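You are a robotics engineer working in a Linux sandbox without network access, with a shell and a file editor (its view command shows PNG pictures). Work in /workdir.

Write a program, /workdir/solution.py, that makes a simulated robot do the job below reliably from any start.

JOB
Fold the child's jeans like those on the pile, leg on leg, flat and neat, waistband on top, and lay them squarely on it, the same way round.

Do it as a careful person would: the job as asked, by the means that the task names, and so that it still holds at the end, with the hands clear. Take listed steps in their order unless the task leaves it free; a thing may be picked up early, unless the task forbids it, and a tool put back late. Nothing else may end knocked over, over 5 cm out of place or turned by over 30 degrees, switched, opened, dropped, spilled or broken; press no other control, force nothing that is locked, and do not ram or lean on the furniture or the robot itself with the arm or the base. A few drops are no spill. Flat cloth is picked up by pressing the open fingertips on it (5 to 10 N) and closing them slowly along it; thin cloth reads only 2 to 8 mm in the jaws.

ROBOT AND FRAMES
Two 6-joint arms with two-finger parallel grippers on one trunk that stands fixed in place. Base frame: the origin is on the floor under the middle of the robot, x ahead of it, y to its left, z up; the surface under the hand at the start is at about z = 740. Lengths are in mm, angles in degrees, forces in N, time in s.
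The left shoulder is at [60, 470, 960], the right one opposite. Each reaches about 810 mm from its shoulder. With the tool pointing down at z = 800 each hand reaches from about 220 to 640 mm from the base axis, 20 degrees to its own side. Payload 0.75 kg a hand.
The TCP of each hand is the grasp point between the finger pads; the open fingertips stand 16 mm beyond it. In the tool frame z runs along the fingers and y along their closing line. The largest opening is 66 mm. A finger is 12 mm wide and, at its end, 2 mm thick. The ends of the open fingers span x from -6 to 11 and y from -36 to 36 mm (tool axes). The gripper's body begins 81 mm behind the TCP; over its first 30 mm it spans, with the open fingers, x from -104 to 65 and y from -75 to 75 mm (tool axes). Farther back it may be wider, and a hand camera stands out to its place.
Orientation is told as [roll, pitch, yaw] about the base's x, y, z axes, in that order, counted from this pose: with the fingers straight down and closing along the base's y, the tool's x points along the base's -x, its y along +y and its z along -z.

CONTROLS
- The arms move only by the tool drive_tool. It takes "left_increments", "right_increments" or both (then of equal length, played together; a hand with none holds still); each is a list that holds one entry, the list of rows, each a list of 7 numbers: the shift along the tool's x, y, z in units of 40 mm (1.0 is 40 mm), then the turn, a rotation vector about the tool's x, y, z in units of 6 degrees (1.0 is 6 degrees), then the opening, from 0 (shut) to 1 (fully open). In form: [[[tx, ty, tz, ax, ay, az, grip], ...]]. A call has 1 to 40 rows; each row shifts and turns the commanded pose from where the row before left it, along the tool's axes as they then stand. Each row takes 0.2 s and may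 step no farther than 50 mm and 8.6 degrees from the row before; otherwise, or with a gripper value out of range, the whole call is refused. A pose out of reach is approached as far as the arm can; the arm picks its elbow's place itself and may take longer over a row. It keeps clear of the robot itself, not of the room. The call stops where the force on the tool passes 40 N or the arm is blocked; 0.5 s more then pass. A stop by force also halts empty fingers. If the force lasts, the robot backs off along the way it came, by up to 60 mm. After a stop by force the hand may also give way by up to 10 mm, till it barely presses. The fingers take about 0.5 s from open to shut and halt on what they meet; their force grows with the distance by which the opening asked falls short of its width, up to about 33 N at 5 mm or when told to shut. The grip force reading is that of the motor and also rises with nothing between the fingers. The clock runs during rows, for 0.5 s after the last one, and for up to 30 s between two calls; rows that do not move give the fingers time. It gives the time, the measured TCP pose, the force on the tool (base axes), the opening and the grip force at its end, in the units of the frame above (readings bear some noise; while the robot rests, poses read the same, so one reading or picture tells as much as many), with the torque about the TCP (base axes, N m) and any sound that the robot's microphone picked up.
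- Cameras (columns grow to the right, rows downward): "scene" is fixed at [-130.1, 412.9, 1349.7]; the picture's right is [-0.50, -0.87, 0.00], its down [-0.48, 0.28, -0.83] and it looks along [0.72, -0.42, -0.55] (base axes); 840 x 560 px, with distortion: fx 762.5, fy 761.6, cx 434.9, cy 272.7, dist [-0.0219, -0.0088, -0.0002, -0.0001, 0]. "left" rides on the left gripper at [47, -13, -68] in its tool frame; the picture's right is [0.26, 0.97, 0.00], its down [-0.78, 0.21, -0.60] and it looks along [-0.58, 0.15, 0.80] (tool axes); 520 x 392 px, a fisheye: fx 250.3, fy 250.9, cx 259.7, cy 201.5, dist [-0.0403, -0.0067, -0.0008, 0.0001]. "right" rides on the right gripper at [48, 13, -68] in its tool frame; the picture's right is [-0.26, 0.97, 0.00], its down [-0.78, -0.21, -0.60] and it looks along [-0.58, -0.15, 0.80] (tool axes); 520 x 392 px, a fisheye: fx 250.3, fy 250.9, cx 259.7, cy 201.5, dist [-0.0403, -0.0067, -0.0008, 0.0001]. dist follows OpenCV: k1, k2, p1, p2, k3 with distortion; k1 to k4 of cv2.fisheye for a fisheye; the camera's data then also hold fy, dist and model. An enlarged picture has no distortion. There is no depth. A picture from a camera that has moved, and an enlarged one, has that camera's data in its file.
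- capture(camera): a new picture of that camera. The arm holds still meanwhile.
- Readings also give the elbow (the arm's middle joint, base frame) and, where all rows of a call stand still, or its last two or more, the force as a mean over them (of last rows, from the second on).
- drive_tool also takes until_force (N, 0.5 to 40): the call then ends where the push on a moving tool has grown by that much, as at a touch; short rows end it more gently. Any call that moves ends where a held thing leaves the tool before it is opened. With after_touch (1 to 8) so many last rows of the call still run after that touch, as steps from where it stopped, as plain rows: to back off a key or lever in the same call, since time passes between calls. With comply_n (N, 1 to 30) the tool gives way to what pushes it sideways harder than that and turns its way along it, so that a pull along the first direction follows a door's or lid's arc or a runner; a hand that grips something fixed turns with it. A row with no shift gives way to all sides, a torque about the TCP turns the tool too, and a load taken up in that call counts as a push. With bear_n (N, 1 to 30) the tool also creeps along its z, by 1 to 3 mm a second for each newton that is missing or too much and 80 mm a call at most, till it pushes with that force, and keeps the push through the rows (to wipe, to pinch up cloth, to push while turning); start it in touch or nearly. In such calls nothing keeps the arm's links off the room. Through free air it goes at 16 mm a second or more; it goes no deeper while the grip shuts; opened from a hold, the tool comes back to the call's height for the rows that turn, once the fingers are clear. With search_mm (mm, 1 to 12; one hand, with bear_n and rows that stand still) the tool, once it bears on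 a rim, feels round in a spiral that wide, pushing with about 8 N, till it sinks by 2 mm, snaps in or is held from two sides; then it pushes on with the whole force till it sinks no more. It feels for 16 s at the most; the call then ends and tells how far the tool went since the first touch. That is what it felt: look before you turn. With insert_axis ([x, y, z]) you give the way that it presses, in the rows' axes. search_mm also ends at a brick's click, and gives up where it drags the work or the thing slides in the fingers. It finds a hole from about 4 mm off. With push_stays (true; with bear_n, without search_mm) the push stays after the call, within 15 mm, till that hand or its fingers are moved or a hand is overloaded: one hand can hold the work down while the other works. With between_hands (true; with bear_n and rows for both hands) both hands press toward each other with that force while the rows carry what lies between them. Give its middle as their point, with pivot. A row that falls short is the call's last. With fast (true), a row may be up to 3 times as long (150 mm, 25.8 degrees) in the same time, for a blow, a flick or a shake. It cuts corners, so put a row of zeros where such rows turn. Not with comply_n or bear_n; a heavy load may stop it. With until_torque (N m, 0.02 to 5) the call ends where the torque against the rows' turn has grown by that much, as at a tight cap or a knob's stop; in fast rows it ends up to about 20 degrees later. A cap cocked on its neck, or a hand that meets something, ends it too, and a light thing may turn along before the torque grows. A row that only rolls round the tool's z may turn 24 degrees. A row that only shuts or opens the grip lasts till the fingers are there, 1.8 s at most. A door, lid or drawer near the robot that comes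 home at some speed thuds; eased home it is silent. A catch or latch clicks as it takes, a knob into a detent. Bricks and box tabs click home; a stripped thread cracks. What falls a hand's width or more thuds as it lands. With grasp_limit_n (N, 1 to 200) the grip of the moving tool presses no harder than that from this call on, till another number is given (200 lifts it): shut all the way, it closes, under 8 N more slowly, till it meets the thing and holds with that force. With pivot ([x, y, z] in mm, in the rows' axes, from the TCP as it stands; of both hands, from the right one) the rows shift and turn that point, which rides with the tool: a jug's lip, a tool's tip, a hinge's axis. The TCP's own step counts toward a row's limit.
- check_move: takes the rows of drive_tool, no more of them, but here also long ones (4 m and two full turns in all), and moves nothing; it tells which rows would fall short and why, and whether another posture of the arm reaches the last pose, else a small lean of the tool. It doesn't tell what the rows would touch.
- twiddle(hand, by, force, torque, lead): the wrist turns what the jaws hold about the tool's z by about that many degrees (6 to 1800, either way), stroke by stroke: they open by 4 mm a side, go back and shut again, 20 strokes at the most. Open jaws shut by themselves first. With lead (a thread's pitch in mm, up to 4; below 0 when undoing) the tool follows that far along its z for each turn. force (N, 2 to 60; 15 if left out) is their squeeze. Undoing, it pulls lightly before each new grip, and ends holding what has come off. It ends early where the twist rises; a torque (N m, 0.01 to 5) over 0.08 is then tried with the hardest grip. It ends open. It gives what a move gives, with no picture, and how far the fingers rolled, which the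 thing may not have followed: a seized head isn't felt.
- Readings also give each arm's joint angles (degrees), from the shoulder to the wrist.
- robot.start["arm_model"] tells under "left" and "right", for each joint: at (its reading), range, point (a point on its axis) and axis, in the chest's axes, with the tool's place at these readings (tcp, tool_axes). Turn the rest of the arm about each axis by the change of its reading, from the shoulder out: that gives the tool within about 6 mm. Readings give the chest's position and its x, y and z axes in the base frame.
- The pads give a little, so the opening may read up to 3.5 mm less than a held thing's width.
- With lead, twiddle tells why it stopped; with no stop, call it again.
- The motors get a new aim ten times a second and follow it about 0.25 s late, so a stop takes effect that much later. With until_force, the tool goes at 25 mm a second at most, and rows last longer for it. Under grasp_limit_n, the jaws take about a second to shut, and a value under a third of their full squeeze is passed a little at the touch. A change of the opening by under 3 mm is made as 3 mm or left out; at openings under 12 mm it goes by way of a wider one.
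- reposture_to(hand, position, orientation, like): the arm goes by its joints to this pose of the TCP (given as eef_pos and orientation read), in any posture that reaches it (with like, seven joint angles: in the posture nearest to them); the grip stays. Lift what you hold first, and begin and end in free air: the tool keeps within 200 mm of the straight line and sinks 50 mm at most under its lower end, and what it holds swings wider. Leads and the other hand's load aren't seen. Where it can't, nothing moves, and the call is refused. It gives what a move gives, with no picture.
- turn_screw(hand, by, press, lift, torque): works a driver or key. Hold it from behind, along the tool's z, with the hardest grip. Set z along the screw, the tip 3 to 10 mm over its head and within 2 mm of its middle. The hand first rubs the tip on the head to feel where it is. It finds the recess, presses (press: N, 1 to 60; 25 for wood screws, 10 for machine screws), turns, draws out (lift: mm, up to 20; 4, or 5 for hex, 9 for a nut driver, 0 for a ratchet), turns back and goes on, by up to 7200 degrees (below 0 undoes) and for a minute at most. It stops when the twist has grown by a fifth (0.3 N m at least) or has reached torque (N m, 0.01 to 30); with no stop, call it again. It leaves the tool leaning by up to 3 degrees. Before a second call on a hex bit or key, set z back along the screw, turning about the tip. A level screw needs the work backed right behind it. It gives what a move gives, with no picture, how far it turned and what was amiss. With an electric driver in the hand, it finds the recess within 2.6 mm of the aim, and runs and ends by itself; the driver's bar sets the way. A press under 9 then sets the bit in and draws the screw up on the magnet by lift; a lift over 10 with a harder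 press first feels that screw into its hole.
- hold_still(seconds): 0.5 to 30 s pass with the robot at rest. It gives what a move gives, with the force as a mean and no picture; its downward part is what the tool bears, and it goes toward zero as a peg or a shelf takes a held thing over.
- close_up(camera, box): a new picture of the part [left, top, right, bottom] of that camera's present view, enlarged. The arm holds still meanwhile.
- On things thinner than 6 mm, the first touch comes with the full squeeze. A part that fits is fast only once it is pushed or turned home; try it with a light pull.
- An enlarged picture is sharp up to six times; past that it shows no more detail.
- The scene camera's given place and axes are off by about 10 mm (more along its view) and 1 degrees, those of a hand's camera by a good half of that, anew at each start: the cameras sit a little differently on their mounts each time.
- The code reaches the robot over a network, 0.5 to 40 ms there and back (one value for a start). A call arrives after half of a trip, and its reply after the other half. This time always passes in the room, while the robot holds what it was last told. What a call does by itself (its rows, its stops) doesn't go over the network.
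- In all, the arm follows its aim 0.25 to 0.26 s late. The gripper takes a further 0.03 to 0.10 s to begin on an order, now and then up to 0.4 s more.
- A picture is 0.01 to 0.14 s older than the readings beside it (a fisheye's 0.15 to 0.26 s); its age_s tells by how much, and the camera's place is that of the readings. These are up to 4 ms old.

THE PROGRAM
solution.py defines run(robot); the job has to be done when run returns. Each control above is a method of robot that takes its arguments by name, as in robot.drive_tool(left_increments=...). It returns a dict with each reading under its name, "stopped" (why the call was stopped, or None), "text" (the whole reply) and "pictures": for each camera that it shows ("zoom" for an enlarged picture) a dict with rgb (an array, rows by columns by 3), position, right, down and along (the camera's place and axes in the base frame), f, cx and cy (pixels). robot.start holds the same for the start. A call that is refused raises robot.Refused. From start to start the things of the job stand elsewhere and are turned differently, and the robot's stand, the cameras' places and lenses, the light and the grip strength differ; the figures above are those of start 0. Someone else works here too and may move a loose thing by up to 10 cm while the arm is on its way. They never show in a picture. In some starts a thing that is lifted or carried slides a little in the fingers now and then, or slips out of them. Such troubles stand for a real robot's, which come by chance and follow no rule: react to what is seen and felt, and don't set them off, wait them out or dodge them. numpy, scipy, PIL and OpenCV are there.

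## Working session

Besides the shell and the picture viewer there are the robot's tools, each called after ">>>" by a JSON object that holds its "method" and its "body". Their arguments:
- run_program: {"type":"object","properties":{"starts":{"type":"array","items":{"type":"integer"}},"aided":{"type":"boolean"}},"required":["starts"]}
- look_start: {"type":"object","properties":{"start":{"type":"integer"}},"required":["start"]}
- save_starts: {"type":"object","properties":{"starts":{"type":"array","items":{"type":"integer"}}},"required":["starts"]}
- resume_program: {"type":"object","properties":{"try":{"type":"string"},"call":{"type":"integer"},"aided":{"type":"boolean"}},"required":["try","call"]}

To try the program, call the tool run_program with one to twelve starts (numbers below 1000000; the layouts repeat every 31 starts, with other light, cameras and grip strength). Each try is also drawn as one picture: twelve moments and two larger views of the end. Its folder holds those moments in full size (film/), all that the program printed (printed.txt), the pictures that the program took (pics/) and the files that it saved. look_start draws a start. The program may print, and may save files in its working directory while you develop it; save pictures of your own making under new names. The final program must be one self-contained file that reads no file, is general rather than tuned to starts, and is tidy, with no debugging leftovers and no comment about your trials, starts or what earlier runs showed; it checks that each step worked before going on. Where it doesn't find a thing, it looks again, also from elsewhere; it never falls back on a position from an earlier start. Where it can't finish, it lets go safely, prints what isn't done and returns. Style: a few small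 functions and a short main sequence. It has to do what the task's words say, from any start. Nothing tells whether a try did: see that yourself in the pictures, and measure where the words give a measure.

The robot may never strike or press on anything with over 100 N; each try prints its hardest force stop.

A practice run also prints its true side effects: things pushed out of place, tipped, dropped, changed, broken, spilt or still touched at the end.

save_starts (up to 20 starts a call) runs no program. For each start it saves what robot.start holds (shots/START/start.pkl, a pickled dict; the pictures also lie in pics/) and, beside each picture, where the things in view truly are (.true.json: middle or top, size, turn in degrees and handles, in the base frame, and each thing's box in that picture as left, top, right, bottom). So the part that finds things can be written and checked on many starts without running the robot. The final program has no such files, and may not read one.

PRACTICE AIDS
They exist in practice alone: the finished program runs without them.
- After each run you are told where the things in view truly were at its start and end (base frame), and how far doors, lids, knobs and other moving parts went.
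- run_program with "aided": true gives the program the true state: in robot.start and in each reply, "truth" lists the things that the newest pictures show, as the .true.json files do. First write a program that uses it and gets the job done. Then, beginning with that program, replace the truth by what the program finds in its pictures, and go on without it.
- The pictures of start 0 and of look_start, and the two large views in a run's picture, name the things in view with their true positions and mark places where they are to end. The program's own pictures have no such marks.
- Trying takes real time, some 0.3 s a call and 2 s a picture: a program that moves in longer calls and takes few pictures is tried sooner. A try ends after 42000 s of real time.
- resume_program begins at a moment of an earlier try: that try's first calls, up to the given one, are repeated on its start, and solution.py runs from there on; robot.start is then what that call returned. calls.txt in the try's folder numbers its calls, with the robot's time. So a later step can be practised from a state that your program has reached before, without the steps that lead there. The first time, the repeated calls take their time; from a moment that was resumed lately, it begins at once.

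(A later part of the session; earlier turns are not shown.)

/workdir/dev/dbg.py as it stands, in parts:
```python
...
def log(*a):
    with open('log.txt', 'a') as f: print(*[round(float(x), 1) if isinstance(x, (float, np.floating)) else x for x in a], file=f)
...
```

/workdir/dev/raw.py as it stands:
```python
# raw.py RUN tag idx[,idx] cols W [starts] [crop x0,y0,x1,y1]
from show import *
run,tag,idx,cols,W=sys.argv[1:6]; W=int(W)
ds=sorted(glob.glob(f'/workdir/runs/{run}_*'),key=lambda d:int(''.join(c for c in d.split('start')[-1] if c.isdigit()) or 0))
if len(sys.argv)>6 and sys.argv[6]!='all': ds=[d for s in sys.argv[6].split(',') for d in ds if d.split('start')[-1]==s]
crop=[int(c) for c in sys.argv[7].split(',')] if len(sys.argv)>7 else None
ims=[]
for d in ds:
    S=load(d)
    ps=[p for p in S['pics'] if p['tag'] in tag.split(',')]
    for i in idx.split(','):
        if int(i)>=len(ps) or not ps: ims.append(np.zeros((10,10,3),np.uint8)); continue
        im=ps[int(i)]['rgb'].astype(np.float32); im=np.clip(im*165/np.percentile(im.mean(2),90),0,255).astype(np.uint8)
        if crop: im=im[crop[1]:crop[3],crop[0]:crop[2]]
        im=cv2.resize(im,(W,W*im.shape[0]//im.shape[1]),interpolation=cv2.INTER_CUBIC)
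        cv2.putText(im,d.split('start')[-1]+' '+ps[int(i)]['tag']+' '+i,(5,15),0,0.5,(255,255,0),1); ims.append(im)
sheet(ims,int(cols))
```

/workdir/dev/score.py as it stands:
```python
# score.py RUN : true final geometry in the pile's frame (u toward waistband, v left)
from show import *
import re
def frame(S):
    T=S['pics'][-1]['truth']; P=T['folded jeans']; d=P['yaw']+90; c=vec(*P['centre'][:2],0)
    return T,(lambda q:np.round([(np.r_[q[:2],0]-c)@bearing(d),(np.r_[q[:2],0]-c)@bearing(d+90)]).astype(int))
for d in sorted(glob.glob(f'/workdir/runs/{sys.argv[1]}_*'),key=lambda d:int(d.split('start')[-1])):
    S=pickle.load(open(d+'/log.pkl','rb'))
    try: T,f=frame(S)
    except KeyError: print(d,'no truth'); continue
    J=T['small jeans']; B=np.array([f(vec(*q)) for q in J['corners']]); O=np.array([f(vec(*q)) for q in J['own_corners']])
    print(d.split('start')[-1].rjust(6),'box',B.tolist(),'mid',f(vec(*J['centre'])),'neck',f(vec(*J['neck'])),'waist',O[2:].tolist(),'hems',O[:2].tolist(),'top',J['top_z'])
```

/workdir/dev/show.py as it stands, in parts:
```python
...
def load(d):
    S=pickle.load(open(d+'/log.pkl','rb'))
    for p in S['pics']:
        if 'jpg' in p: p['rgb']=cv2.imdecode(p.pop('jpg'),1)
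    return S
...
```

>>> {"method": "run_program", "body": {"starts": [2,24,15,18,3,9,20,13,1,12,26,4], "aided": true}}

```text
start 2: the program ran to its end; ended at 177 s after 149 calls; force stops 0; side effects: none; picture: runs/026_start2/film.png
truly, at the start (base frame, mm): small jeans middle [417.0, 137.0, 744.0], its own corners (two of the hem, then the upper outer ends) [[223.0, -179.0, 749.0], [598.0, -186.0, 749.0], [551.0, 459.0, 748.0], [299.0, 463.0, 751.0]], the middle of its top edge [423.0, 462.0, 742.0], 100% lying open
truly, at the end (base frame, mm): small jeans middle [523.0, -298.0, 806.0], its own corners (two of the hem, then the upper outer ends) [[495.0, -395.0, 817.0], [486.0, -380.0, 794.0], [638.0, -288.0, 825.0], [625.0, -313.0, 835.0]], the middle of its top edge [622.0, -201.0, 820.0], 26% lying open; folded jeans middle [510.0, -291.0, 779.0], turned -89.0 degrees; folded jeans middle [506.0, -293.0, 753.0], turned -92.0 degrees; soap bar middle [762.0, -460.0, 754.0], turned -88.0 degrees
Done

start 24: the program ran to its end; ended at 194 s after 163 calls; force stops 0; side effects: none; picture: runs/026_start24/film.png
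truly, at the start (base frame, mm): small jeans middle [449.0, 132.0, 744.0], its own corners (two of the hem, then the upper outer ends) [[218.0, -158.0, 749.0], [590.0, -210.0, 749.0], [620.0, 436.0, 748.0], [371.0, 470.0, 751.0]], the middle of its top edge [494.0, 454.0, 742.0], 100% lying open
truly, at the end (base frame, mm): small jeans middle [509.0, -352.0, 807.0], its own corners (two of the hem, then the upper outer ends) [[471.0, -435.0, 822.0], [470.0, -438.0, 802.0], [622.0, -317.0, 834.0], [613.0, -357.0, 844.0]], the middle of its top edge [604.0, -254.0, 823.0], 26% lying open; folded jeans middle [513.0, -346.0, 779.0], turned -88.0 degrees; folded jeans middle [507.0, -348.0, 753.0], turned -91.0 degrees; soap bar middle [812.0, -510.0, 754.0], turned -88.0 degrees
Done

start 15: the program ran to its end; ended at 180 s after 148 calls; force stops 0; side effects: none; picture: runs/026_start15/film.png
truly, at the start (base frame, mm): small jeans middle [555.0, 94.0, 744.0], its own corners (two of the hem, then the upper outer ends) [[332.0, -202.0, 749.0], [705.0, -245.0, 749.0], [718.0, 402.0, 748.0], [468.0, 430.0, 751.0]], the middle of its top edge [591.0, 417.0, 742.0], 100% lying open
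truly, at the end (base frame, mm): small jeans middle [564.0, -371.0, 806.0], its own corners (two of the hem, then the upper outer ends) [[528.0, -459.0, 820.0], [515.0, -441.0, 799.0], [670.0, -410.0, 826.0], [658.0, -405.0, 842.0]], the middle of its top edge [680.0, -302.0, 814.0], 24% lying open; folded jeans middle [557.0, -367.0, 779.0], turned -100.0 degrees; folded jeans middle [552.0, -376.0, 753.0], turned -102.0 degrees
Done

start 18: the program ran to its end; ended at 158 s after 127 calls; force stops 0; side effects: none; picture: runs/026_start18/film.png
truly, at the start (base frame, mm): small jeans middle [414.0, 101.0, 744.0], its own corners (two of the hem, then the upper outer ends) [[188.0, -193.0, 749.0], [560.0, -239.0, 749.0], [580.0, 407.0, 748.0], [331.0, 438.0, 751.0]], the middle of its top edge [454.0, 424.0, 742.0], 100% lying open
truly, at the end (base frame, mm): small jeans middle [520.0, -400.0, 806.0], its own corners (two of the hem, then the upper outer ends) [[517.0, -488.0, 814.0], [513.0, -491.0, 801.0], [627.0, -376.0, 826.0], [610.0, -381.0, 840.0]], the middle of its top edge [570.0, -274.0, 812.0], 24% lying open; folded jeans middle [500.0, -401.0, 779.0], turned -62.0 degrees; folded jeans middle [496.0, -410.0, 753.0], turned -64.0 degrees; soap bar middle [762.0, -510.0, 754.0], turned -88.0 degrees
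Done

start 3: the program ran to its end; ended at 163 s after 138 calls; force stops 0; side effects: none; picture: runs/026_start3/film.png
truly, at the start (base frame, mm): small jeans middle [441.0, 149.0, 744.0], its own corners (two of the hem, then the upper outer ends) [[307.0, -196.0, 749.0], [677.0, -137.0, 749.0], [516.0, 490.0, 748.0], [268.0, 449.0, 751.0]], the middle of its top edge [390.0, 470.0, 742.0], 100% lying open; folded jeans middle [396.0, -327.0, 779.0], turned -87.0 degrees; folded jeans middle [389.0, -330.0, 753.0], turned -89.0 degrees
truly, at the end (base frame, mm): small jeans middle [414.0, -332.0, 806.0], its own corners (two of the hem, then the upper outer ends) [[393.0, -422.0, 821.0], [388.0, -411.0, 795.0], [516.0, -342.0, 822.0], [505.0, -356.0, 837.0]], the middle of its top edge [506.0, -238.0, 816.0], 24% lying open; folded jeans middle [396.0, -327.0, 779.0], turned -87.0 degrees; folded jeans middle [389.0, -330.0, 753.0], turned -89.0 degrees
Done

start 9: the program ran to its end; ended at 198 s after 171 calls; force stops 0; side effects: none; picture: runs/026_start9/film.png
truly, at the start (base frame, mm): small jeans middle [418.0, 76.0, 745.0], its own corners (two of the hem, then the upper outer ends) [[245.0, -251.0, 749.0], [618.0, -236.0, 749.0], [532.0, 404.0, 748.0], [282.0, 394.0, 751.0]], the middle of its top edge [405.0, 400.0, 742.0], 100% lying open; pitcher middle [753.0, 510.0, 825.0], turned -99.0 degrees; folded jeans middle [400.0, -358.0, 779.0], turned -110.0 degrees; folded jeans middle [394.0, -365.0, 753.0], turned -112.0 degrees
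truly, at the end (base frame, mm): small jeans middle [402.0, -370.0, 805.0], its own corners (two of the hem, then the upper outer ends) [[367.0, -455.0, 817.0], [372.0, -429.0, 800.0], [496.0, -406.0, 818.0], [480.0, -433.0, 831.0]], the middle of its top edge [525.0, -328.0, 823.0], 27% lying open; folded jeans middle [400.0, -358.0, 779.0], turned -110.0 degrees; folded jeans middle [394.0, -365.0, 753.0], turned -112.0 degrees
Trouble: the jeans aren't where I saw them
Done

start 20: the program ran to its end; ended at 158 s after 126 calls; force stops 0; side effects: none; picture: runs/026_start20/film.png
truly, at the start (base frame, mm): small jeans middle [489.0, 148.0, 744.0], its own corners (two of the hem, then the upper outer ends) [[332.0, -187.0, 749.0], [706.0, -153.0, 749.0], [586.0, 483.0, 748.0], [336.0, 459.0, 751.0]], the middle of its top edge [459.0, 472.0, 742.0], 100% lying open; folded jeans middle [458.0, -351.0, 779.0], turned -78.0 degrees
truly, at the end (base frame, mm): small jeans middle [474.0, -347.0, 806.0], its own corners (two of the hem, then the upper outer ends) [[459.0, -429.0, 821.0], [454.0, -428.0, 799.0], [585.0, -348.0, 827.0], [569.0, -357.0, 840.0]], the middle of its top edge [560.0, -242.0, 814.0], 24% lying open; folded jeans middle [458.0, -351.0, 779.0], turned -78.0 degrees; folded jeans middle [450.0, -360.0, 753.0], turned -80.0 degrees; soap bar middle [812.0, -460.0, 754.0], turned -88.0 degrees
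Done

start 13: the program ran to its end; ended at 154 s after 128 calls; force stops 0; side effects: none; picture: runs/026_start13/film.png
truly, at the start (base frame, mm): small jeans middle [499.0, 120.0, 744.0], its own corners (two of the hem, then the upper outer ends) [[321.0, -205.0, 749.0], [697.0, -193.0, 749.0], [616.0, 448.0, 748.0], [365.0, 440.0, 751.0]], the middle of its top edge [489.0, 445.0, 742.0], 100% lying open
truly, at the end (base frame, mm): small jeans middle [590.0, -377.0, 805.0], its own corners (two of the hem, then the upper outer ends) [[576.0, -467.0, 819.0], [570.0, -456.0, 797.0], [696.0, -370.0, 829.0], [691.0, -402.0, 838.0]], the middle of its top edge [690.0, -286.0, 825.0], 26% lying open; folded jeans middle [577.0, -377.0, 779.0], turned -84.0 degrees; folded jeans middle [569.0, -382.0, 753.0], turned -86.0 degrees; soap bar middle [862.0, -510.0, 754.0], turned -88.0 degrees
Done

start 1: the program ran to its end; ended at 151 s after 126 calls; force stops 0; side effects: none; picture: runs/026_start1/film.png
truly, at the start (base frame, mm): small jeans middle [474.0, 106.0, 744.0], its own corners (two of the hem, then the upper outer ends) [[275.0, -206.0, 749.0], [650.0, -220.0, 749.0], [613.0, 426.0, 748.0], [362.0, 434.0, 751.0]], the middle of its top edge [486.0, 431.0, 742.0], 100% lying open; folded jeans middle [611.0, -384.0, 779.0], turned -115.0 degrees
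truly, at the end (base frame, mm): small jeans middle [629.0, -388.0, 806.0], its own corners (two of the hem, then the upper outer ends) [[574.0, -455.0, 820.0], [576.0, -442.0, 799.0], [724.0, -448.0, 826.0], [705.0, -457.0, 839.0]], the middle of its top edge [763.0, -357.0, 817.0], 25% lying open; folded jeans middle [611.0, -384.0, 779.0], turned -115.0 degrees; folded jeans middle [605.0, -389.0, 753.0], turned -118.0 degrees; soap bar middle [862.0, -510.0, 754.0], turned -88.0 degrees
Done

start 12: the program ran to its end; ended at 157 s after 127 calls; force stops 0; side effects: none; picture: runs/026_start12/film.png
truly, at the start (base frame, mm): small jeans middle [408.0, 134.0, 744.0], its own corners (two of the hem, then the upper outer ends) [[180.0, -159.0, 749.0], [553.0, -207.0, 749.0], [576.0, 439.0, 748.0], [327.0, 471.0, 751.0]], the middle of its top edge [449.0, 456.0, 742.0], 100% lying open; folded jeans middle [478.0, -403.0, 779.0], turned -68.0 degrees; folded jeans middle [473.0, -412.0, 753.0], turned -71.0 degrees
truly, at the end (base frame, mm): small jeans middle [498.0, -400.0, 806.0], its own corners (two of the hem, then the upper outer ends) [[502.0, -496.0, 816.0], [497.0, -491.0, 798.0], [603.0, -355.0, 830.0], [590.0, -369.0, 843.0]], the middle of its top edge [548.0, -270.0, 816.0], 26% lying open; folded jeans middle [478.0, -403.0, 779.0], turned -68.0 degrees; folded jeans middle [473.0, -412.0, 753.0], turned -71.0 degrees; soap bar middle [762.0, -510.0, 754.0], turned -88.0 degrees
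Done

start 26: the program ran to its end; ended at 155 s after 126 calls; force stops 0; side effects: none; picture: runs/026_start26/film.png
truly, at the start (base frame, mm): small jeans middle [371.0, 66.0, 745.0], its own corners (two of the hem, then the upper outer ends) [[186.0, -254.0, 749.0], [556.0, -254.0, 750.0], [498.0, 390.0, 748.0], [247.0, 389.0, 751.0]], the middle of its top edge [370.0, 391.0, 742.0], 100% lying open; pitcher middle [703.0, 510.0, 825.0], turned -99.0 degrees; folded jeans middle [378.0, -348.0, 780.0], turned -74.0 degrees; folded jeans middle [371.0, -357.0, 753.0], turned -77.0 degrees
truly, at the end (base frame, mm): small jeans middle [391.0, -349.0, 806.0], its own corners (two of the hem, then the upper outer ends) [[387.0, -440.0, 817.0], [378.0, -434.0, 794.0], [501.0, -327.0, 826.0], [492.0, -345.0, 840.0]], the middle of its top edge [469.0, -232.0, 817.0], 25% lying open; folded jeans middle [374.0, -345.0, 779.0], turned -72.0 degrees; folded jeans middle [371.0, -357.0, 753.0], turned -77.0 degrees
Done

start 4: the program ran to its end; ended at 154 s after 125 calls; force stops 0; side effects: none; picture: runs/026_start4/film.png
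truly, at the start (base frame, mm): small jeans middle [447.0, 169.0, 744.0], its own corners (two of the hem, then the upper outer ends) [[230.0, -132.0, 749.0], [604.0, -166.0, 749.0], [603.0, 480.0, 748.0], [353.0, 503.0, 751.0]], the middle of its top edge [477.0, 493.0, 742.0], 100% lying open; folded jeans middle [432.0, -312.0, 779.0], turned -63.0 degrees; folded jeans middle [427.0, -321.0, 753.0], turned -66.0 degrees
truly, at the end (base frame, mm): small jeans middle [446.0, -317.0, 806.0], its own corners (two of the hem, then the upper outer ends) [[460.0, -410.0, 823.0], [459.0, -402.0, 799.0], [545.0, -270.0, 826.0], [543.0, -297.0, 835.0]], the middle of its top edge [496.0, -192.0, 820.0], 25% lying open; folded jeans middle [432.0, -312.0, 779.0], turned -63.0 degrees; folded jeans middle [427.0, -321.0, 753.0], turned -66.0 degrees; soap bar middle [762.0, -460.0, 754.0], turned -88.0 degrees
Done
```

```bash
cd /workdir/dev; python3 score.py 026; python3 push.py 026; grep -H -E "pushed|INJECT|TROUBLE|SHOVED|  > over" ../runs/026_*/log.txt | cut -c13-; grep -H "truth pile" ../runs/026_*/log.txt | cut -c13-
```

```text
     1 box [[127, 94], [-112, 78], [-109, -78], [132, -68]] mid [18  4] neck [126  89] waist [[129, -10], [116, -26]] hems [[-4, -80], [-7, -67]] top 846.0
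     2 box [[126, -82], [119, 95], [-114, 71], [-111, -87]] mid [13 -7] neck [114  88] waist [[128, 1], [115, -24]] hems [[-17, -104], [-26, -89]] top 843.0
     3 box [[136, -70], [116, 86], [-111, 70], [-107, -88]] mid [18 -6] neck [115  83] waist [[119, -21], [107, -35]] hems [[-8, -95], [-12, -83]] top 842.0
     4 box [[122, -82], [115, 84], [-119, 64], [-114, -94]] mid [ 10 -11] neck [112  78] waist [[120, -14], [106, -37]] hems [[-20, -100], [-17, -92]] top 843.0
     9 box [[113, 82], [-124, 80], [-127, -101], [127, -91]] mid [  6 -11] neck [107  71] waist [[107, -12], [101, -43]] hems [[2, -102], [-2, -76]] top 840.0
    12 box [[126, -80], [117, 99], [-112, 73], [-99, -84]] mid [20 -5] neck [115  97] waist [[134, -2], [117, -10]] hems [[-13, -95], [-15, -89]] top 845.0
    13 box [[124, -80], [127, 88], [-108, 91], [-119, -82]] mid [13 -1] neck [122  79] waist [[119, -5], [111, -37]] hems [[-10, -89], [-15, -78]] top 848.0
    15 box [[112, 86], [-121, 78], [-116, -80], [122, -68]] mid [ 8 -3] neck [110  85] waist [[119, -23], [106, -20]] hems [[-13, -96], [-29, -80]] top 845.0
    18 box [[124, -83], [121, 79], [-104, 79], [-97, -87]] mid [18 -9] neck [121  79] waist [[124, -38], [107, -34]] hems [[-26, -85], [-31, -86]] top 846.0
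    20 box [[125, -73], [125, 86], [-111, 85], [-112, -73]] mid [16  1] neck [122  85] waist [[125, -23], [107, -29]] hems [[-15, -77], [-20, -74]] top 847.0
    24 box [[102, -84], [99, 99], [-131, 69], [-124, -89]] mid [-4 -6] neck [94 89] waist [[110, 25], [100, -14]] hems [[-45, -87], [-46, -90]] top 852.0
    26 box [[124, -87], [127, 82], [-108, 76], [-116, -81]] mid [15 -9] neck [125  78] waist [[126, -22], [112, -36]] hems [[-17, -94], [-24, -86]] top 847.0
ns/026_start1  L 247 true ends [ -5. 233.] push [0. 0. 0. 0.] tip u -129 v 1 miss,u,v,w ('-10.5', '185.7', '3.5', '13.5') true held -123 err -309 final u -111 130 v -73 86
ns/026_start2  L 244 true ends [ -1. 231.] push [0. 0. 0. 0.] tip u -128 v 1 miss,u,v,w ('-8.5', '185.2', '2.1', '11.8') true held -127 err -312 final u -112 122 v -85 83
ns/026_start3  L 240 true ends [ -1. 230.] push [0. 0. 0. 0.] tip u -130 v 0 miss,u,v,w ('-8.5', '180.3', '3.4', '13.0') true held -129 err -309 final u -109 126 v -79 78
ns/026_start4  L 239 true ends [-13. 219.] push [0. 0. 0. 0.] tip u -130 v 2 miss,u,v,w ('-9.5', '178.7', '3.8', '13.1') true held -117 err -295 final u -117 118 v -88 74
ns/026_start9  L 253 true ends [ -4. 239.] push [0. 0. 0. 0.] tip u -131 v -3 miss,u,v,w ('-0.5', '192.9', '1.4', '12.9') true held -127 err -320 final u -126 120 v -96 81
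s/026_start12  L 242 true ends [ -5. 224.] push [ 0. -0.  0.  0.] tip u -130 v 0 miss,u,v,w ('-14.5', '183.5', '5.3', '12.2') true held -125 err -309 final u -105 121 v -82 86
s/026_start13  L 249 true ends [  8. 248.] push [-17. -18. -18.   1.] tip u -128 v 0 miss,u,v,w ('-8.5', '210.6', '4.6', '12.6') true held -118 err -329 final u -114 126 v -81 90
s/026_start15  L 239 true ends [ -6. 228.] push [0. 0. 0. 0.] tip u -129 v -0 miss,u,v,w ('-10.5', '178.0', '2.2', '12.5') true held -122 err -300 final u -119 117 v -74 82
s/026_start18  L 240 true ends [ -3. 219.] push [0. 0. 0. 0.] tip u -130 v 3 miss,u,v,w ('-8.5', '180.4', '5.2', '12.9') true held -126 err -307 final u -101 123 v -85 79
s/026_start20  L 244 true ends [  3. 237.] push [-20. -20. -20.  -1.] tip u -130 v 0 miss,u,v,w ('-11.5', '204.9', '7.8', '13.7') true held -112 err -317 final u -111 125 v -73 85
s/026_start24  L 241 true ends [ -4. 225.] push [0. 0. 0. 0.] tip u -130 v 1 miss,u,v,w ('-5.5', '173.5', '0.5', '11.8') true held -126 err -300 final u -127 100 v -86 84
s/026_start26  L 248 true ends [  2. 236.] push [0. 0. 0. 0.] tip u -130 v -1 miss,u,v,w ('-8.5', '186.4', '2.5', '11.9') true held -132 err -319 final u -112 126 v -84 79
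start1/log.txt:  > pushed 10.0 before -0.5
start1/log.txt:  > over -4.7 12.5 -0.7
start12/log.txt:  > pushed 6.0 before -0.5
start12/log.txt:  > over -14.4 10.4 2.2
start13/log.txt:SHOVED (np.float64(188.63581235103257), np.float64(4.572712167560709))
start13/log.txt:  > pushed 18.0 before -3.5
start13/log.txt:  > over -6.3 10.1 1.6
start15/log.txt:  > pushed 12.0 before 1.5
start15/log.txt:  > over -4.5 0.1 -1.8
start18/log.txt:  > pushed 9.0 before -5.5
start18/log.txt:  > over -14.7 6.3 -6.5
start2/log.txt:  > pushed 4.0 before -0.5
start2/log.txt:  > over -7.5 5.6 2.5
start20/log.txt:SHOVED (np.float64(182.87663390927096), np.float64(7.803171772529979))
start20/log.txt:  > pushed 20.0 before -1.5
start20/log.txt:  > over -10.5 7.5 -4.0
start24/log.txt:  > pushed 2.0 before 0.5
start24/log.txt:  > over 3.1 -6.5 5.5
start26/log.txt:  > pushed 3.0 before -2.5
start26/log.txt:  > over -9.5 5.1 -4.0
start3/log.txt:start 3 {'INJECT': 'miss left'}
start3/log.txt:INJECTED miss left
start3/log.txt:  > pushed 6.0 before -5.5
start3/log.txt:  > over -13.0 9.5 -5.2
start4/log.txt:  > pushed 3.0 before 3.5
start4/log.txt:  > over -6.6 1.1 1.1
start9/log.txt:start 9 {'INJECT': 'miss right'}
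start9/log.txt:INJECTED miss right
start9/log.txt:  > TROUBLE the jeans aren't where I saw them
start9/log.txt:  > pushed 2.0 before -1.5
start9/log.txt:  > over 4.2 1.7 2.1
start1/log.txt:      truth pile [611.0, -384.0, 779.0] -115.0
start12/log.txt:      truth pile [478.0, -403.0, 779.0] -68.0
start13/log.txt:      truth pile [577.0, -377.0, 779.0] -84.0
start15/log.txt:      truth pile [557.0, -367.0, 779.0] -100.0
start18/log.txt:      truth pile [500.0, -401.0, 779.0] -62.0
start2/log.txt:      truth pile [510.0, -291.0, 779.0] -89.0
start20/log.txt:      truth pile [458.0, -351.0, 779.0] -78.0
start24/log.txt:      truth pile [513.0, -346.0, 779.0] -88.0
start26/log.txt:      truth pile [378.0, -348.0, 780.0] -74.0
start26/log.txt:      truth pile [374.0, -345.0, 779.0] -72.0
start3/log.txt:      truth pile [396.0, -327.0, 779.0] -87.0
start4/log.txt:      truth pile [432.0, -312.0, 779.0] -63.0
start9/log.txt:      truth pile [400.0, -358.0, 779.0] -110.0
```

```bash
cd /workdir/dev; grep -E "^  >|!!|^==" ../runs/026_start24/log.txt | cut -c1-170; grep -B14 -A3 "truth pile \[374" ../runs/026_start26/log.txt | cut -c1-200;  grep -A40 "== pinch1" ../runs/026_start9/log.txt | cut -c1-200 | head -40
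```

```text
== survey
  > misfit [ 5  7  4 11  5  5  7  8  7 11  8  8  5  6] {'left': array([ 0.7,  0.1, -0.2, -1.4, -0.9,  1. ]), 'right': array([-0.1, -0.2,  0.2,  0.7, -0.2,  0.8])}
== pile
  > SEEN pile origin [ 393.7 -351.3] dir 1.9 L 228.0 W 170.8
  > SEEN jeans origin [496.8 453.6] dir -98.2 L 645.7 W 367.9
  > wall 648.0
  > bulk gap 13.7
== room
  > edge miss -4.5 bare% 0.4
  > left scooped 41.8 0.2 swerve -16.0 w 1.9
== pile
  > SEEN pile origin [ 396.5 -348.7] dir 1.4 L 225.7 W 172.1
  > SEEN jeans origin [495.1 489. ] dir -97.7 L 642.0 W 347.1
== pinch1
  > edge miss 2.5 bare% 0.1
  > edge miss 0.5 bare% 0.6
  > edge miss 0.5 bare% 0.3
  > edge miss -1.5 bare% 0.7
== fold1
  > left held 85.6 122.6 slant 18.0 lean 4.0
  > right held 620.7 153.5 slant -45.0 lean 6.0
== strip
  > SEEN jeans origin [413.  504.2] dir -98.2 L 645.9 W 174.3
== waist
  > edge miss 0.5 bare% 0.3
  > left scooped 31.3 23.3 swerve -42.0 w 5.3
  > room inf
== hem
  > SEEN end of strip origin [408.6 461.9] dir -98.9 L 604.1 W 169.4
  > moved by 6.0 3.7 turn -0.7
  > edge miss 2.5 bare% 2.8
  > right scooped 602.6 -30.0 swerve 0.0 w 3.4
== fold2
== doubled
  > SEEN end of strip origin [400.2 474.5] dir -91.6 L 495.2 W 183.4
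  > moved by 13.2 9.3 turn -1.6
== fold3
== pile
  > SEEN pile origin [ 393.8 -351.1] dir 1.8 L 228.0 W 170.7
== packet
  > SEEN jeans origin [384.2 213.5] dir -88.5 L 241.5 W 193.5
== scoop
  > edge miss -5.5 bare% 0.1
  > right scooped 173.5 0.5 swerve 0.0 w 11.8
  > pushed 2.0 before 0.5
== carry
  > pile from left [5.2 2.1] turn 0.3 gap 7.9 abs [-0.6 16.1]
== lay
  > release lean 19.8
== release
== end
  > SEEN end origin [ 388.2 -355.3] dir 5.6 L 233.0 W 182.4
  > over 3.1 -6.5 5.5
== side
      truth own [[186, -254, 749], [554, -253, 749], [498, 390, 748], [247, 389, 751]] box [[554, -253], [498, 390], [247, 389], [186, -254]] top 767.0 neck [371.0, 391.0, 742.0]
#29 t=32.7 l goal=[525, 320, 738] off=[4, 0, 7] ang=1 F=[-2, 1, 3] w=65.8
#29 t=32.7 r goal=[557, -260, 738] off=[3, 5, 7] ang=1 F=[2, 2, 2] w=66.1
#30 t=33.5 l goal=[525, 320, 734] off=[4, 0, 10] ang=1 F=[-4, 2, 8] w=66.1
#30 t=33.5 r goal=[557, -260, 734] off=[4, 5, 11] ang=1 F=[-2, -1, 6] w=66.1
#31 t=34.2 r goal=[557, -260, 732] off=[4, 5, 13] ang=1 F=[1, 0, 9] w=66.1
#32 t=34.9 l goal=[525, 320, 733] off=[5, -1, 11] ang=1 F=[-3, 1, 11] w=66.1
      truth own [[186, -253, 749], [532, -230, 751], [502, 383, 747], [250, 390, 751]] box [[548, -222], [502, 383], [250, 390], [186, -253]] top 767.0 neck [374.0, 391.0, 742.0]
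#33 t=37.7 l goal=[482, 306, 733] off=[15, 1, 11] ang=2 F=[10, 0, 13] w=2.4
#33 t=37.7 r goal=[525, -228, 732] off=[10, 0, 13] ang=2 F=[10, 2, 11] w=3.1
== fold1
  > left held 85.4 127.2 slant 18.0 lean 0.0
  > right held 626.1 161.8 slant -45.0 lean 0.0
      truth own [[185, -253, 749], [208, -228, 771], [268, 383, 774], [250, 390, 749]] box [[376, 390], [250, 390], [185, -253], [292, -253]] top 785.0 neck [372.0, 390.0, 749.0]
      truth pile [374.0, -345.0, 779.0] -72.0
#36 t=43.8 l goal=[260, 311, 765] off=[6, -2, 5] ang=1 F=[1, -1, 3] w=2.4
#36 t=43.8 r goal=[208, -236, 760] off=[1, 4, 5] ang=1 F=[-3, -2, 2] w=2.8
      truth own [[185, -253, 748], [207, -231, 767], [266, 383, 772], [250, 390, 749]] box [[376, 388], [250, 390], [185, -253], [293, -253]] top 786.0 neck [372.0, 389.0, 751.0]
== pinch1
#25 t=30.8 l goal=[573, 328, 772] off=[3, -1, 6] ang=0 F=[-1, 1, 1] w=66.0
#25 t=30.8 r goal=[625, -240, 772] off=[2, 4, 5] ang=1 F=[2, 1, 2] w=66.0
  > edge miss -1.5 bare% 1.1
  > edge miss -0.5 bare% 1.2
#28 t=31.8 l goal=[569, 329, 750] off=[4, -1, 8] ang=1 F=[1, -1, 2] w=66.0
#28 t=31.8 r goal=[623, -244, 751] off=[1, 6, 5] ang=1 F=[1, 0, 2] w=66.0
#29 t=32.7 l goal=[568, 329, 737] off=[4, -1, 7] ang=1 F=[2, 0, 2] w=66.0
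#29 t=32.7 r goal=[624, -246, 740] off=[1, 6, 5] ang=1 F=[1, 1, 2] w=66.0
#30 t=33.4 l goal=[568, 329, 733] off=[4, -1, 11] ang=1 F=[0, 1, 7] w=66.0
#30 t=33.4 r goal=[624, -246, 736] off=[1, 6, 7] ang=1 F=[-2, -1, 4] w=66.0
#31 t=34.1 l goal=[568, 329, 732] off=[5, -1, 12] ang=1 F=[-3, 1, 10] w=66.0
#31 t=34.1 r goal=[624, -246, 733] off=[1, 7, 10] ang=1 F=[2, 0, 6] w=66.0
#32 t=34.9 r goal=[624, -246, 731] off=[2, 7, 12] ang=1 F=[-6, -2, 9] w=66.0
      truth own [[244, -251, 749], [596, -215, 749], [536, 397, 747], [285, 394, 751]] box [[611, -202], [536, 397], [285, 394], [244, -251]] top 762.0 neck [408.0, 400.0, 742.0]
#33 t=37.6 l goal=[526, 313, 732] off=[12, 1, 12] ang=2 F=[9, -1, 11] w=2.4
#33 t=37.6 r goal=[591, -215, 731] off=[11, -1, 12] ang=2 F=[10, 1, 11] w=3.1
INJECTED miss right
      truth own [[244, -251, 749], [600, -224, 750], [536, 396, 747], [285, 394, 751]] box [[600, -225], [536, 396], [285, 394], [244, -251]] top 762.0 neck [408.0, 400.0, 742.0]
#36 t=39.4 r goal=[625, -240, 772] off=[0, 6, 5] ang=1 F=[1, 0, 2] w=66.0
  > edge miss -20.5 bare% 7.9
  > TROUBLE the jeans aren't where I saw them
== back off
      truth own [[244, -251, 749], [603, -223, 750], [535, 393, 747], [285, 394, 751]] box [[603, -224], [535, 393], [285, 394], [244, -251]] top 762.0 neck [408.0, 400.0, 742.0]
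#38 t=40.8 l goal=[526, 313, 753] off=[1, 0, -9] ang=1 F=[7, -2, 0] w=2.4
      truth own [[244, -251, 749], [608, -219, 750], [529, 369, 744], [285, 394, 751]] box [[608, -220], [529, 369], [285, 394], [244, -251]] top 772.0 neck [408.0, 399.0, 742.0]
#39 t=41.9 l goal=[526, 313, 753] off=[0, 0, -9] ang=1 F=[5, 0, -1] w=66.0
#39 t=41.9 r goal=[625, -240, 772] off=[0, 6, 4] ang=1 F=[-1, -2, 2] w=66.0
      truth own [[244, -251, 749], [608, -219, 750], [535, 395, 746], [284, 394, 751]] box [[608, -220], [535, 395], [284, 394], [244, -251]] top 762.0 neck [407.0, 400.0, 742.0]
#40 t=43.2 l goal=[526, 313, 843] off=[-5, 2, -17] ang=2 F=[-1, -1, -4] w=66.0
#40 t=43.2 r goal=[625, -240, 862] off=[-5, 3, -24] ang=2 F=[8, 4, -2] w=66.0
== survey
#45 t=49.2 l goal=[400, 355, 1020] off=[-2, 0, -5] ang=1 F=[-6, 2, -2] w=66.0
#45 t=49.2 r goal=[400, -360, 1030] off=[-4, -1, -4] ang=1 F=[-8, -1, -3] w=66.0
#48 t=51.4 l goal=[380, 225, 1020] off=[2, 3, -4] ang=1 F=[-7, 5, -4] w=66.0
#48 t=51.4 r goal=[320, -95, 975] off=[-2, -3, -6] ang=1 F=[-4, -6, -1] w=66.0
#51 t=53.9 l goal=[340, 325, 900] off=[-3, -1, -10] ang=2 F=[5, -3, 0] w=66.0
#51 t=53.9 r goal=[330, -125, 900] off=[-2, -4, -17] ang=3 F=[4, 5, -1] w=66.0
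#54 t=55.9 l goal=[500, 425, 900] off=[-3, -1, -4] ang=0 F=[-7, 1, 0] w=66.0
#54 t=55.9 r goal=[480, -205, 900] off=[-5, 1, -8] ang=1 F=[-7, -3, -2] w=66.0
```

```bash
cd /workdir/dev; cat mos.py ends.py; python3 raw.py 026 end 0 4 420
```

```text
# mos.py RUN tag[,tag] z x0,x1,y0,y1 res cols [starts]
from show import *
run,tags,z,B,res,cols=sys.argv[1:7]; B=[float(b) for b in B.split(',')]
ds=sorted(glob.glob(f'/workdir/runs/{run}_*'),key=lambda d:int(''.join(c for c in d.split('start')[-1] if c.isdigit()) or 0))
if len(sys.argv)>7: ds=[d for s in sys.argv[7].split(',') for d in ds if d.split('start')[-1]==s]
ims=[]
for d in ds:
    S=load(d)
    for t in tags.split(','):
        ps=[p for p in S['pics'] if p['tag']==t]
        if not ps: ims.append(np.zeros((10,10,3),np.uint8)); continue
        tr=ps[-1]['truth']; marks=list(tr.get('small jeans',{}).get('own_corners',[]))+list(S['marks'].get(t,[]))
        ims.append(rgbview(ps,float(z),B,float(res),marks,d.split('start')[-1]+' '+t))
sheet(ims,int(cols))
# ends.py RUN : last right-hand picture and last left-hand picture of each try
import sys,glob,cv2,numpy as np
ims=[]
for d in sorted(glob.glob(f'/workdir/runs/{sys.argv[1]}_*'),key=lambda d:int(d.split('start')[-1])):
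    im=cv2.imread(sorted(glob.glob(d+'/pics/*_right.png'))[-1])[20:290,110:410]; im=np.clip(im*(175/np.percentile(im,90)),0,255).astype(np.uint8)
    im=cv2.resize(im[::-1,::-1],None,fx=1.35,fy=1.35,interpolation=cv2.INTER_CUBIC); cv2.putText(im,d.split('start')[-1],(5,20),0,.7,(0,255,255),2); ims.append(im)
while len(ims)%4: ims.append(ims[0]*0)
cv2.imwrite('/workdir/view/a.png',np.vstack([np.hstack(ims[i:i+4]) for i in range(0,len(ims),4)]))
```

View /workdir/view/a.png

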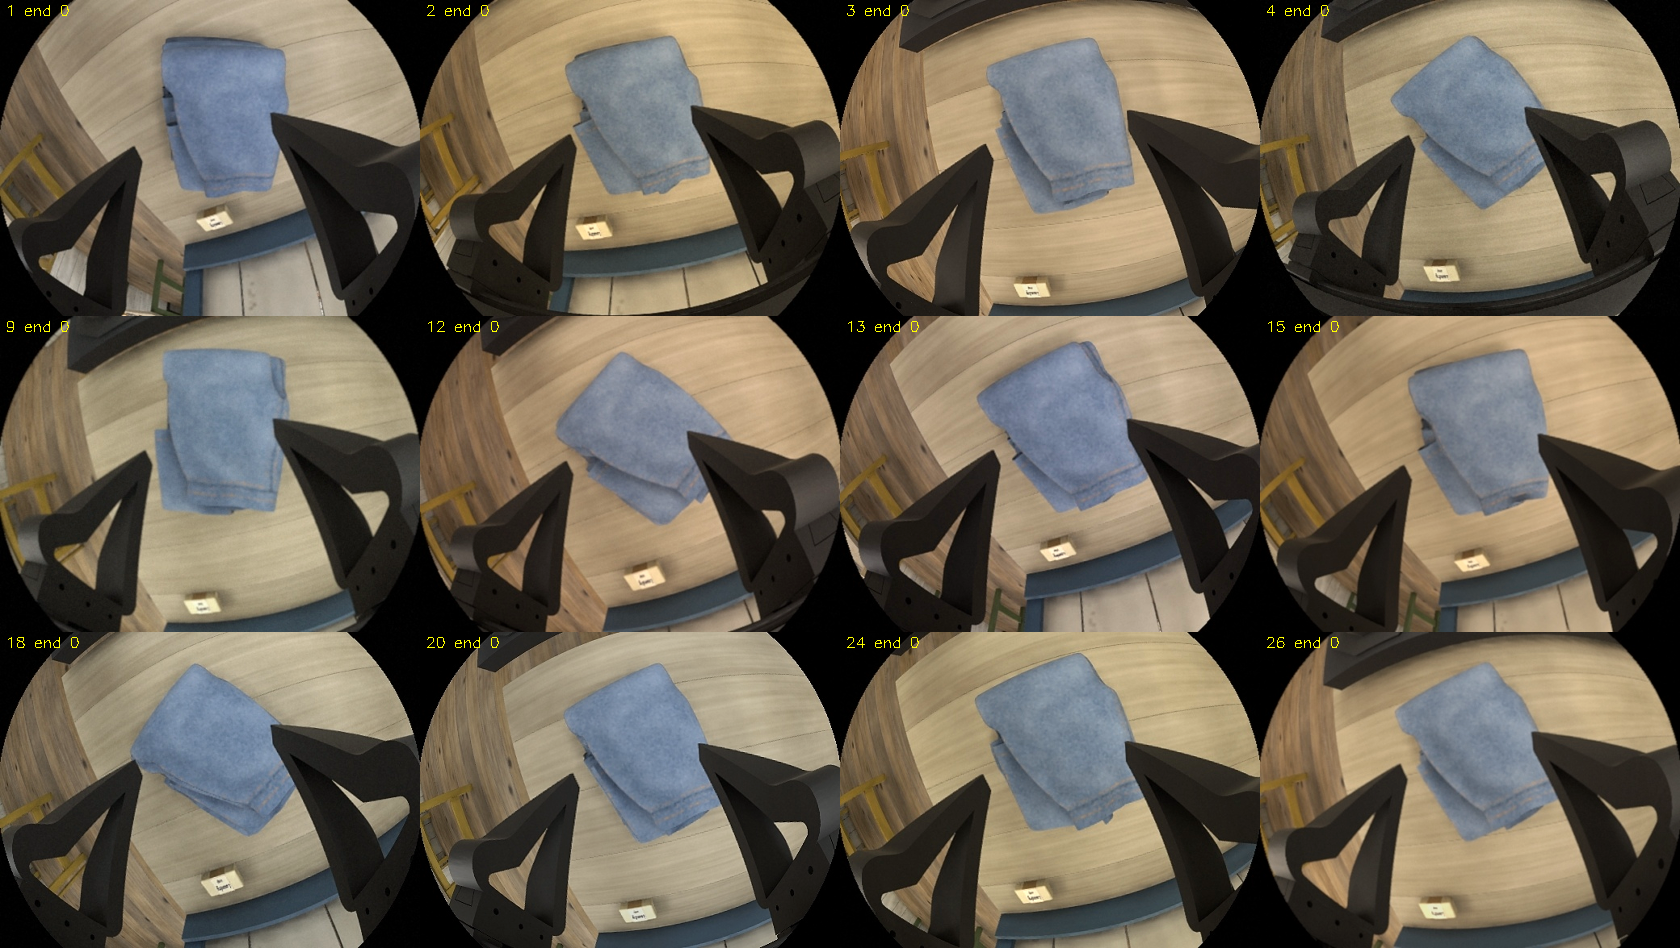

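```bash
cd /workdir/dev; cat > swerve.py <<'P'
from show import *
import re
rows=[]
for run in sys.argv[1].split(','):
  for d in sorted(glob.glob(f'/workdir/runs/{run}_*'),key=lambda d:int(d.split('start')[-1])):
    S=pickle.load(open(d+'/log.pkl','rb')); txt=open(d+'/log.txt').read()
    m=re.findall(r'left scooped (\S+) (\S+) swerve (\S+)',txt)[-1]; mv=re.findall(r'moved by (\S+) (\S+) turn (\S+)',txt)[-1]
    js=[o for n,t,o in S['seen'] if n=='jeans']; strip=[o for o in js if o['length']>600 and o['width']<250][-1]; pk=js[-1]
    p=[p for p in S['pics'] if p['tag']=='packet'][-1]; J=p['truth']['small jeans']
    B=np.array(J['corners'])*[1,1,0]; O=np.array(J['own_corners'])*[1,1,0]; N=np.array(J['neck'])*[1,1,0]
    f=lambda q:np.array([(q-pk['origin'])@pk['along'],(q-pk['origin'])@pk['across']])
    Bf=np.array([f(q) for q in B]); far=Bf[Bf[:,0]>120]; near=Bf[Bf[:,0]<120]; r0=far[:,1].min()
    # strip: true waist right after fold 1
    q=[p for p in S['pics'] if p['tag']=='strip'][-1]['truth']['small jeans']; g=lambda z:(np.array(z)*[1,1,0]-strip['origin'])@strip['across']
    rows.append([float(m[2]),strip['direction'],float(m[1]),float(mv[1]),pk['width'],f(N)[1]-r0,f(O[2])[1]-r0,f(O[3])[1]-r0,g(q['neck']),g(q['own_corners'][2]),g(q['own_corners'][3]),f(N)[0]-far[:,0].max(),f(O[3])[0]-far[:,0].max(),int(run),int(d.split('start')[-1]),'== room' in txt])
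R=np.array(rows,float); R=R[np.lexsort((R[:,1],R[:,0]))]
print('swerve  dir   heldv  moved_v  W   neck  w_top  w_bot | strip neck top bot | neck u, wbot u | run start room'); print(R.round().astype(int))
P
python3 swerve.py 022,023,025,026
```

```text
swerve  dir   heldv  moved_v  W   neck  w_top  w_bot | strip neck top bot | neck u, wbot u | run start room
[[ -42  -98   23    9  193  168   95   64   76  -25  -41   -8  -11   26   24    1]
 [ -36  -94   28  -17  187  176   96   64   84  -24  -40   -6  -17   22    5    0]
 [ -32  -99   25    4  191  162   97   62   75  -18  -41  -10  -10   25   24    1]
 [ -32  -94   27   -1  185  170   71   61   83  -37  -37  -10  -15   25    5    0]
 [ -32  -90   24   12  190  174   92   65   83  -25  -37   -8  -14   26    2    1]
 [ -26  -99   28   15  190  178   78   73   90  -33  -28   -3   -8   26   12    0]
 [ -20 -100   24    7  188  166   84   56   82  -24  -42   -6  -17   23   24    0]
 [ -20  -97   29    9  180  162   68   49   80  -29  -41   -5  -13   23   18    1]
 [ -20  -97   21   -2  176  158   48   58   85  -37  -26   -3  -12   26   15    1]
 [ -16  -97   25    1  180  166   74   53   80  -30  -43   -4  -12   26    4    0]
 [ -14  -98   25   -1  179  166   73   52   79  -32  -43   -4  -14   22    4    0]
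 [ -10  -90   28    5  177  162   64   49   88  -23  -35   -3  -17   22   13    0]
 [ -10  -90   29    0  177  169   69   57   85  -28  -35   -4  -15   23    2    1]
 [  -8  -92   26   -5  174  164   64   50   91  -23  -32   -2  -13   23   17    0]
 [  -6  -97   27   -3  179  162   68   51   86  -24  -34   -4  -16   25 1007    1]
 [  -4  -90   28   -1  182  163   78   49   88  -12  -36   -3  -12   26   13    0]
 [  -4  -89   26  -15  171  155   58   41   89  -23  -33   -3  -20   23   23    0]
 [   0  -99   24   -2  178  170   66   54   89  -25  -32   -2  -15   23   15    0]
 [   0  -98   31   -4  172  166   46   53   85  -38  -32    0  -16   26   18    0]
 [   0  -97   28   -1  176  165   55   55   87  -30  -30   -2  -13   25   15    1]
 [   0  -94   24  -13  169  161   58   45   84  -31  -39   -2  -17   23   30    0]
 [   0  -94   30   -2  173  158   58   43   82  -30  -41   -4  -16   23   19    0]
 [   0  -94   29   -9  174  166   59   50   85  -31  -37   -1  -13   22    1    0]
 [   0  -93   25   -6  175  168   65   53   88  -27  -35   -2  -15   26    1    0]
 [   0  -92   24  -13  168  157   47   43   83  -35  -37   -2  -18   22    2    0]
 [   0  -90   26   -7  176  161   67   48   87  -22  -36   -4  -20   22   26    0]
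 [   0  -90   30   -6  175  164   60   51   85  -29  -34   -2  -14   25    2    1]
 [   0  -90   32   -7  183  169   87   57   80  -17  -43  -14  -19   26    9    0]
 [   0  -90   29   -9  176  155   59   40   88  -22  -35   -9  -19   25    6    0]
 [   0  -90   28   -5  174  155   61   41   88  -20  -35   -4  -18   22    6    0]
 [   0  -90   30   -1  179  169   65   55   93  -22  -29   -1  -14   23   28    0]
 [   0  -90   28   -1  179  171   70   58   90  -23  -32   -2  -14   26   26    0]
 [   0  -89   32   -8  168  161   60   48   80  -32  -42   -6  -19   22    9    0]
 [   0  -88   24  -13  168  160   51   45   79  -38  -41   -3  -16   22   10    0]
 [   0  -88   26   -7  170  152   47   37   83  -32  -39   -3  -16   23   25    0]
 [   0  -88   29  -13  162  157   52   49   88  -27  -34   -7  -23   25   20    0]
 [   0  -88   26   -7  168  167   64   51   83  -32  -39   -2  -15   25   10    0]
 [   0  -87   29   -4  169  157   45   42   90  -29  -31   -3  -17   26   20    0]
 [   0  -87   19  -18  169  153   31   45   87  -39  -24    0  -20   23   29    0]
 [   0  -87   30   -2  173  165   60   50   86  -31  -36   -2  -15   25 1002    0]
 [   0  -87   31   -3  172  166   67   50   83  -31  -39   -3  -17   23   22    0]
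 [   0  -83   28   -8  171  160   54   49   90  -25  -31   -2  -17   26    3    0]
 [   0  -83   26   -6  168  158   48   44   89  -29  -32   -2  -16   22    3    0]
 [   0  -82   27  -16  162  164   48   52   87  -34  -29   -2  -17   22   16    0]
 [   0  -82   26   -7  171  159   63   44   88  -24  -35   -6  -19   22    7    0]
 [   0  -81   29  -18  165  163   53   50   90  -29  -29   -2  -16   25   16    0]]
```

```bash
cd /workdir/dev; cat > swerve2.py <<'P'
from show import *
import re
rows=[]
for run in sys.argv[1].split(','):
  for d in sorted(glob.glob(f'/workdir/runs/{run}_*'),key=lambda d:int(d.split('start')[-1])):
    S=pickle.load(open(d+'/log.pkl','rb')); txt=open(d+'/log.txt').read()
    m=re.findall(r'left scooped (\S+) (\S+) swerve (\S+)',txt)[-1]
    js=[o for n,t,o in S['seen'] if n=='jeans']; strip=[o for o in js if o['length']>600 and o['width']<250][-1]
    ws=[p for p in S['pics'] if p['tag']=='waist'][-2:]; f3=[p for p in S['pics'] if p['tag']=='fold3'][-1]; pk=[p for p in S['pics'] if p['tag']=='packet'][-1]
    ds=[p for p in S['pics'] if p['tag']=='doubled'][-1]
    E=[o for n,t,o in S['seen'] if n=='end of strip'][-1]
    N=lambda p:np.array(p['truth']['small jeans']['neck']); Wb=lambda p:np.array(p['truth']['small jeans']['own_corners'][3])
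    def far(p):
        B=np.array(p['truth']['small jeans']['corners'])*[1,1,0]-E['origin']; B=B[np.argsort(B@E['along'])[2:]]; return np.sort(B@E['across'])
    ac=strip['across']; e=E['across']; o=E['origin']
    rows.append([float(m[2]),strip['direction'],float(m[1]),(ws[1]['tip'][0]-strip['origin'])@ac,(N(ws[0])-strip['origin'])@ac,(N(ws[1])-N(ws[0]))@ac,(Wb(ws[1])-Wb(ws[0]))@ac,(N(ws[1])-ws[1]['tip'][0])@ac,
      E['direction'],E['width'],*far(ds),(f3['tip'][0]-o)@e,(N(f3)-f3['tip'][0])@e,(N(pk)-N(f3))@e,(N(pk)-o)@e,far(pk)[0],int(run),int(d.split('start')[-1])])
R=np.array(rows,float); R=R[np.lexsort((R[:,1],R[:,0]))]
print('swerve dir heldv tipv neck0 dneck dWb neck-tip | Edir EW farR farL | tip3 neck-tip drelease neck farR | run start'); print(R.round().astype(int))
P
python3 swerve2.py 022,023,025,026
```

```text
swerve dir heldv tipv neck0 dneck dWb neck-tip | Edir EW farR farL | tip3 neck-tip drelease neck farR | run start
[[ -42  -98   23   24   76  -27    2   26  -92  183  -86   36   34    1   46   81  -87   26   24]
 [ -36  -94   28   59  121  -18    3   44  -88  186  -86   34   36   15   34   85  -91   22    5]
 [ -32  -99   25   24   75  -30    9   21  -91  184  -89   32   35    0   37   73  -89   25   24]
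 [ -32  -94   27   76  128  -13    3   39  -93  170  -77   50   41   20   26   87  -83   25    5]
 [ -32  -90   24   24   83  -20    5   39  -92  182  -93   28   33   14   33   80  -94   26    2]
 [ -26  -99   28   27   90  -27    9   36  -92  174  -82   51   40   17   39   96  -82   26   12]
 [ -20 -100   24   23   82  -23    6   36  -92  185  -88   34   30   38   12   79  -87   23   24]
 [ -20  -97   29   29   80  -18    4   32  -93  182  -83   39   36   37    7   80  -82   23   18]
 [ -20  -97   21   20   85  -31   16   34  -91  170  -81   40   26   11   41   78  -80   26   15]
 [ -16  -97   25   24   80  -23    6   32  -91  183  -85   37   29   43   11   83  -83   26    4]
 [ -14  -98   25   25   79  -19    5   35  -90  182  -84   37   30   45    8   83  -83   22    4]
 [ -10  -90   28   27   88  -21    7   40  -92  183  -80   42   32   44    9   85  -77   22   13]
 [ -10  -90   29   29   85  -19    8   37  -91  183  -96   26   28   43    4   74  -95   23    2]
 [  -8  -92   26   25   91  -24    8   42  -90  181  -82   41   26   53    5   84  -80   23   17]
 [  -6  -97   27   27   86  -16   11   43  -90  185  -88   33   27   46    2   75  -87   25 1007]
 [  -4  -90   28   28   88  -17   10   43  -91  190  -87   31   29   43    6   78  -85   26   13]
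 [  -4  -89   26   26   89  -20    9   43  -89  185  -84   38   22   49    0   72  -83   23   23]
 [   0  -99   24   24   89  -17   12   48  -90  183  -91   45   25   47    7   79  -91   23   15]
 [   0  -98   31   31   85   -9   10   45  -90  174  -83   51   32   50    2   84  -82   26   18]
 [   0  -97   28   28   87  -11   13   47  -90  177  -88   34   28   43    8   79  -86   25   15]
 [   0  -94   24   24   84  -16   10   43  -89  182  -91   32   19   50    3   72  -89   23   30]
 [   0  -94   30   30   82  -16    9   37  -90  182  -84   38   28   48   -1   75  -83   23   19]
 [   0  -94   29   29   85  -15   10   42  -89  183  -90   30   25   48    3   77  -89   22    1]
 [   0  -93   25   25   88  -18   10   46  -90  185  -91   30   22   52    4   78  -90   26    1]
 [   0  -92   24   24   83  -13   10   46  -89  180  -92   30   19   48   -1   67  -90   22    2]
 [   0  -90   26   26   87  -18   11   43  -90  188  -93   28   23   55   -8   70  -91   22   26]
 [   0  -90   30   30   85  -11   12   44  -90  180  -94   28   26   47    0   72  -92   25    2]
 [   0  -90   32   32   80  -15   10   33  -90  190 -100   41   29   49   -9   70  -99   26    9]
 [   0  -90   29   29   88  -15    8   44  -89  184  -81   41   27   50    2   79  -76   25    6]
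 [   0  -90   28   28   88  -15    8   45  -90  184  -79   43   27   53   -2   77  -78   22    6]
 [   0  -90   30   30   93  -16   11   47  -91  184  -84   37   30   55    2   86  -83   23   28]
 [   0  -90   28   28   90  -17   10   45  -91  185  -92   29   29   49    3   81  -90   26   26]
 [   0  -89   32   32   80  -16   11   32  -90  180  -90   30   31   45   -4   72  -89   22    9]
 [   0  -88   24   23   79  -16   12   40  -89  179  -82   41   18   57    5   80  -80   22   10]
 [   0  -88   26   26   83  -19   15   38  -90  183  -81   44   22   52    0   75  -77   23   25]
 [   0  -88   29   29   81  -15   15   37  -90  180  -84   37   21   38   15   74  -83   25   20]
 [   0  -88   26   26   83  -15   13   42  -90  181  -85   37   22   56    6   84  -83   25   10]
 [   0  -87   29   29   90  -15   11   46  -91  176  -80   45   26   51    7   83  -74   26   20]
 [   0  -87   19   19   87  -15   18   53  -88  177  -80   42   14   59    2   75  -78   23   29]
 [   0  -87   30   30   86  -14   11   41  -90  182  -82   41   27   53    5   85  -80   25 1002]
 [   0  -87   31   31   83  -16   11   36  -90  184  -92   30   29   44    1   75  -91   23   22]
 [   0  -83   28   28   90  -15   12   47  -90  181  -86   37   23   54   -1   76  -84   26    3]
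 [   0  -83   26   26   89  -16   10   47  -90  177  -82   38   23   51    3   77  -81   22    3]
 [   0  -82   27   27   87  -13   17   48  -89  177  -88   33   21   55    1   77  -87   22   16]
 [   0  -82   26   26   88  -21    9   41  -90  185  -84   38   24   53   -1   76  -83   22    7]
 [   0  -81   29   29   90  -18   13   44  -89  180  -89   34   25   52   -1   75  -88   25   16]]
```

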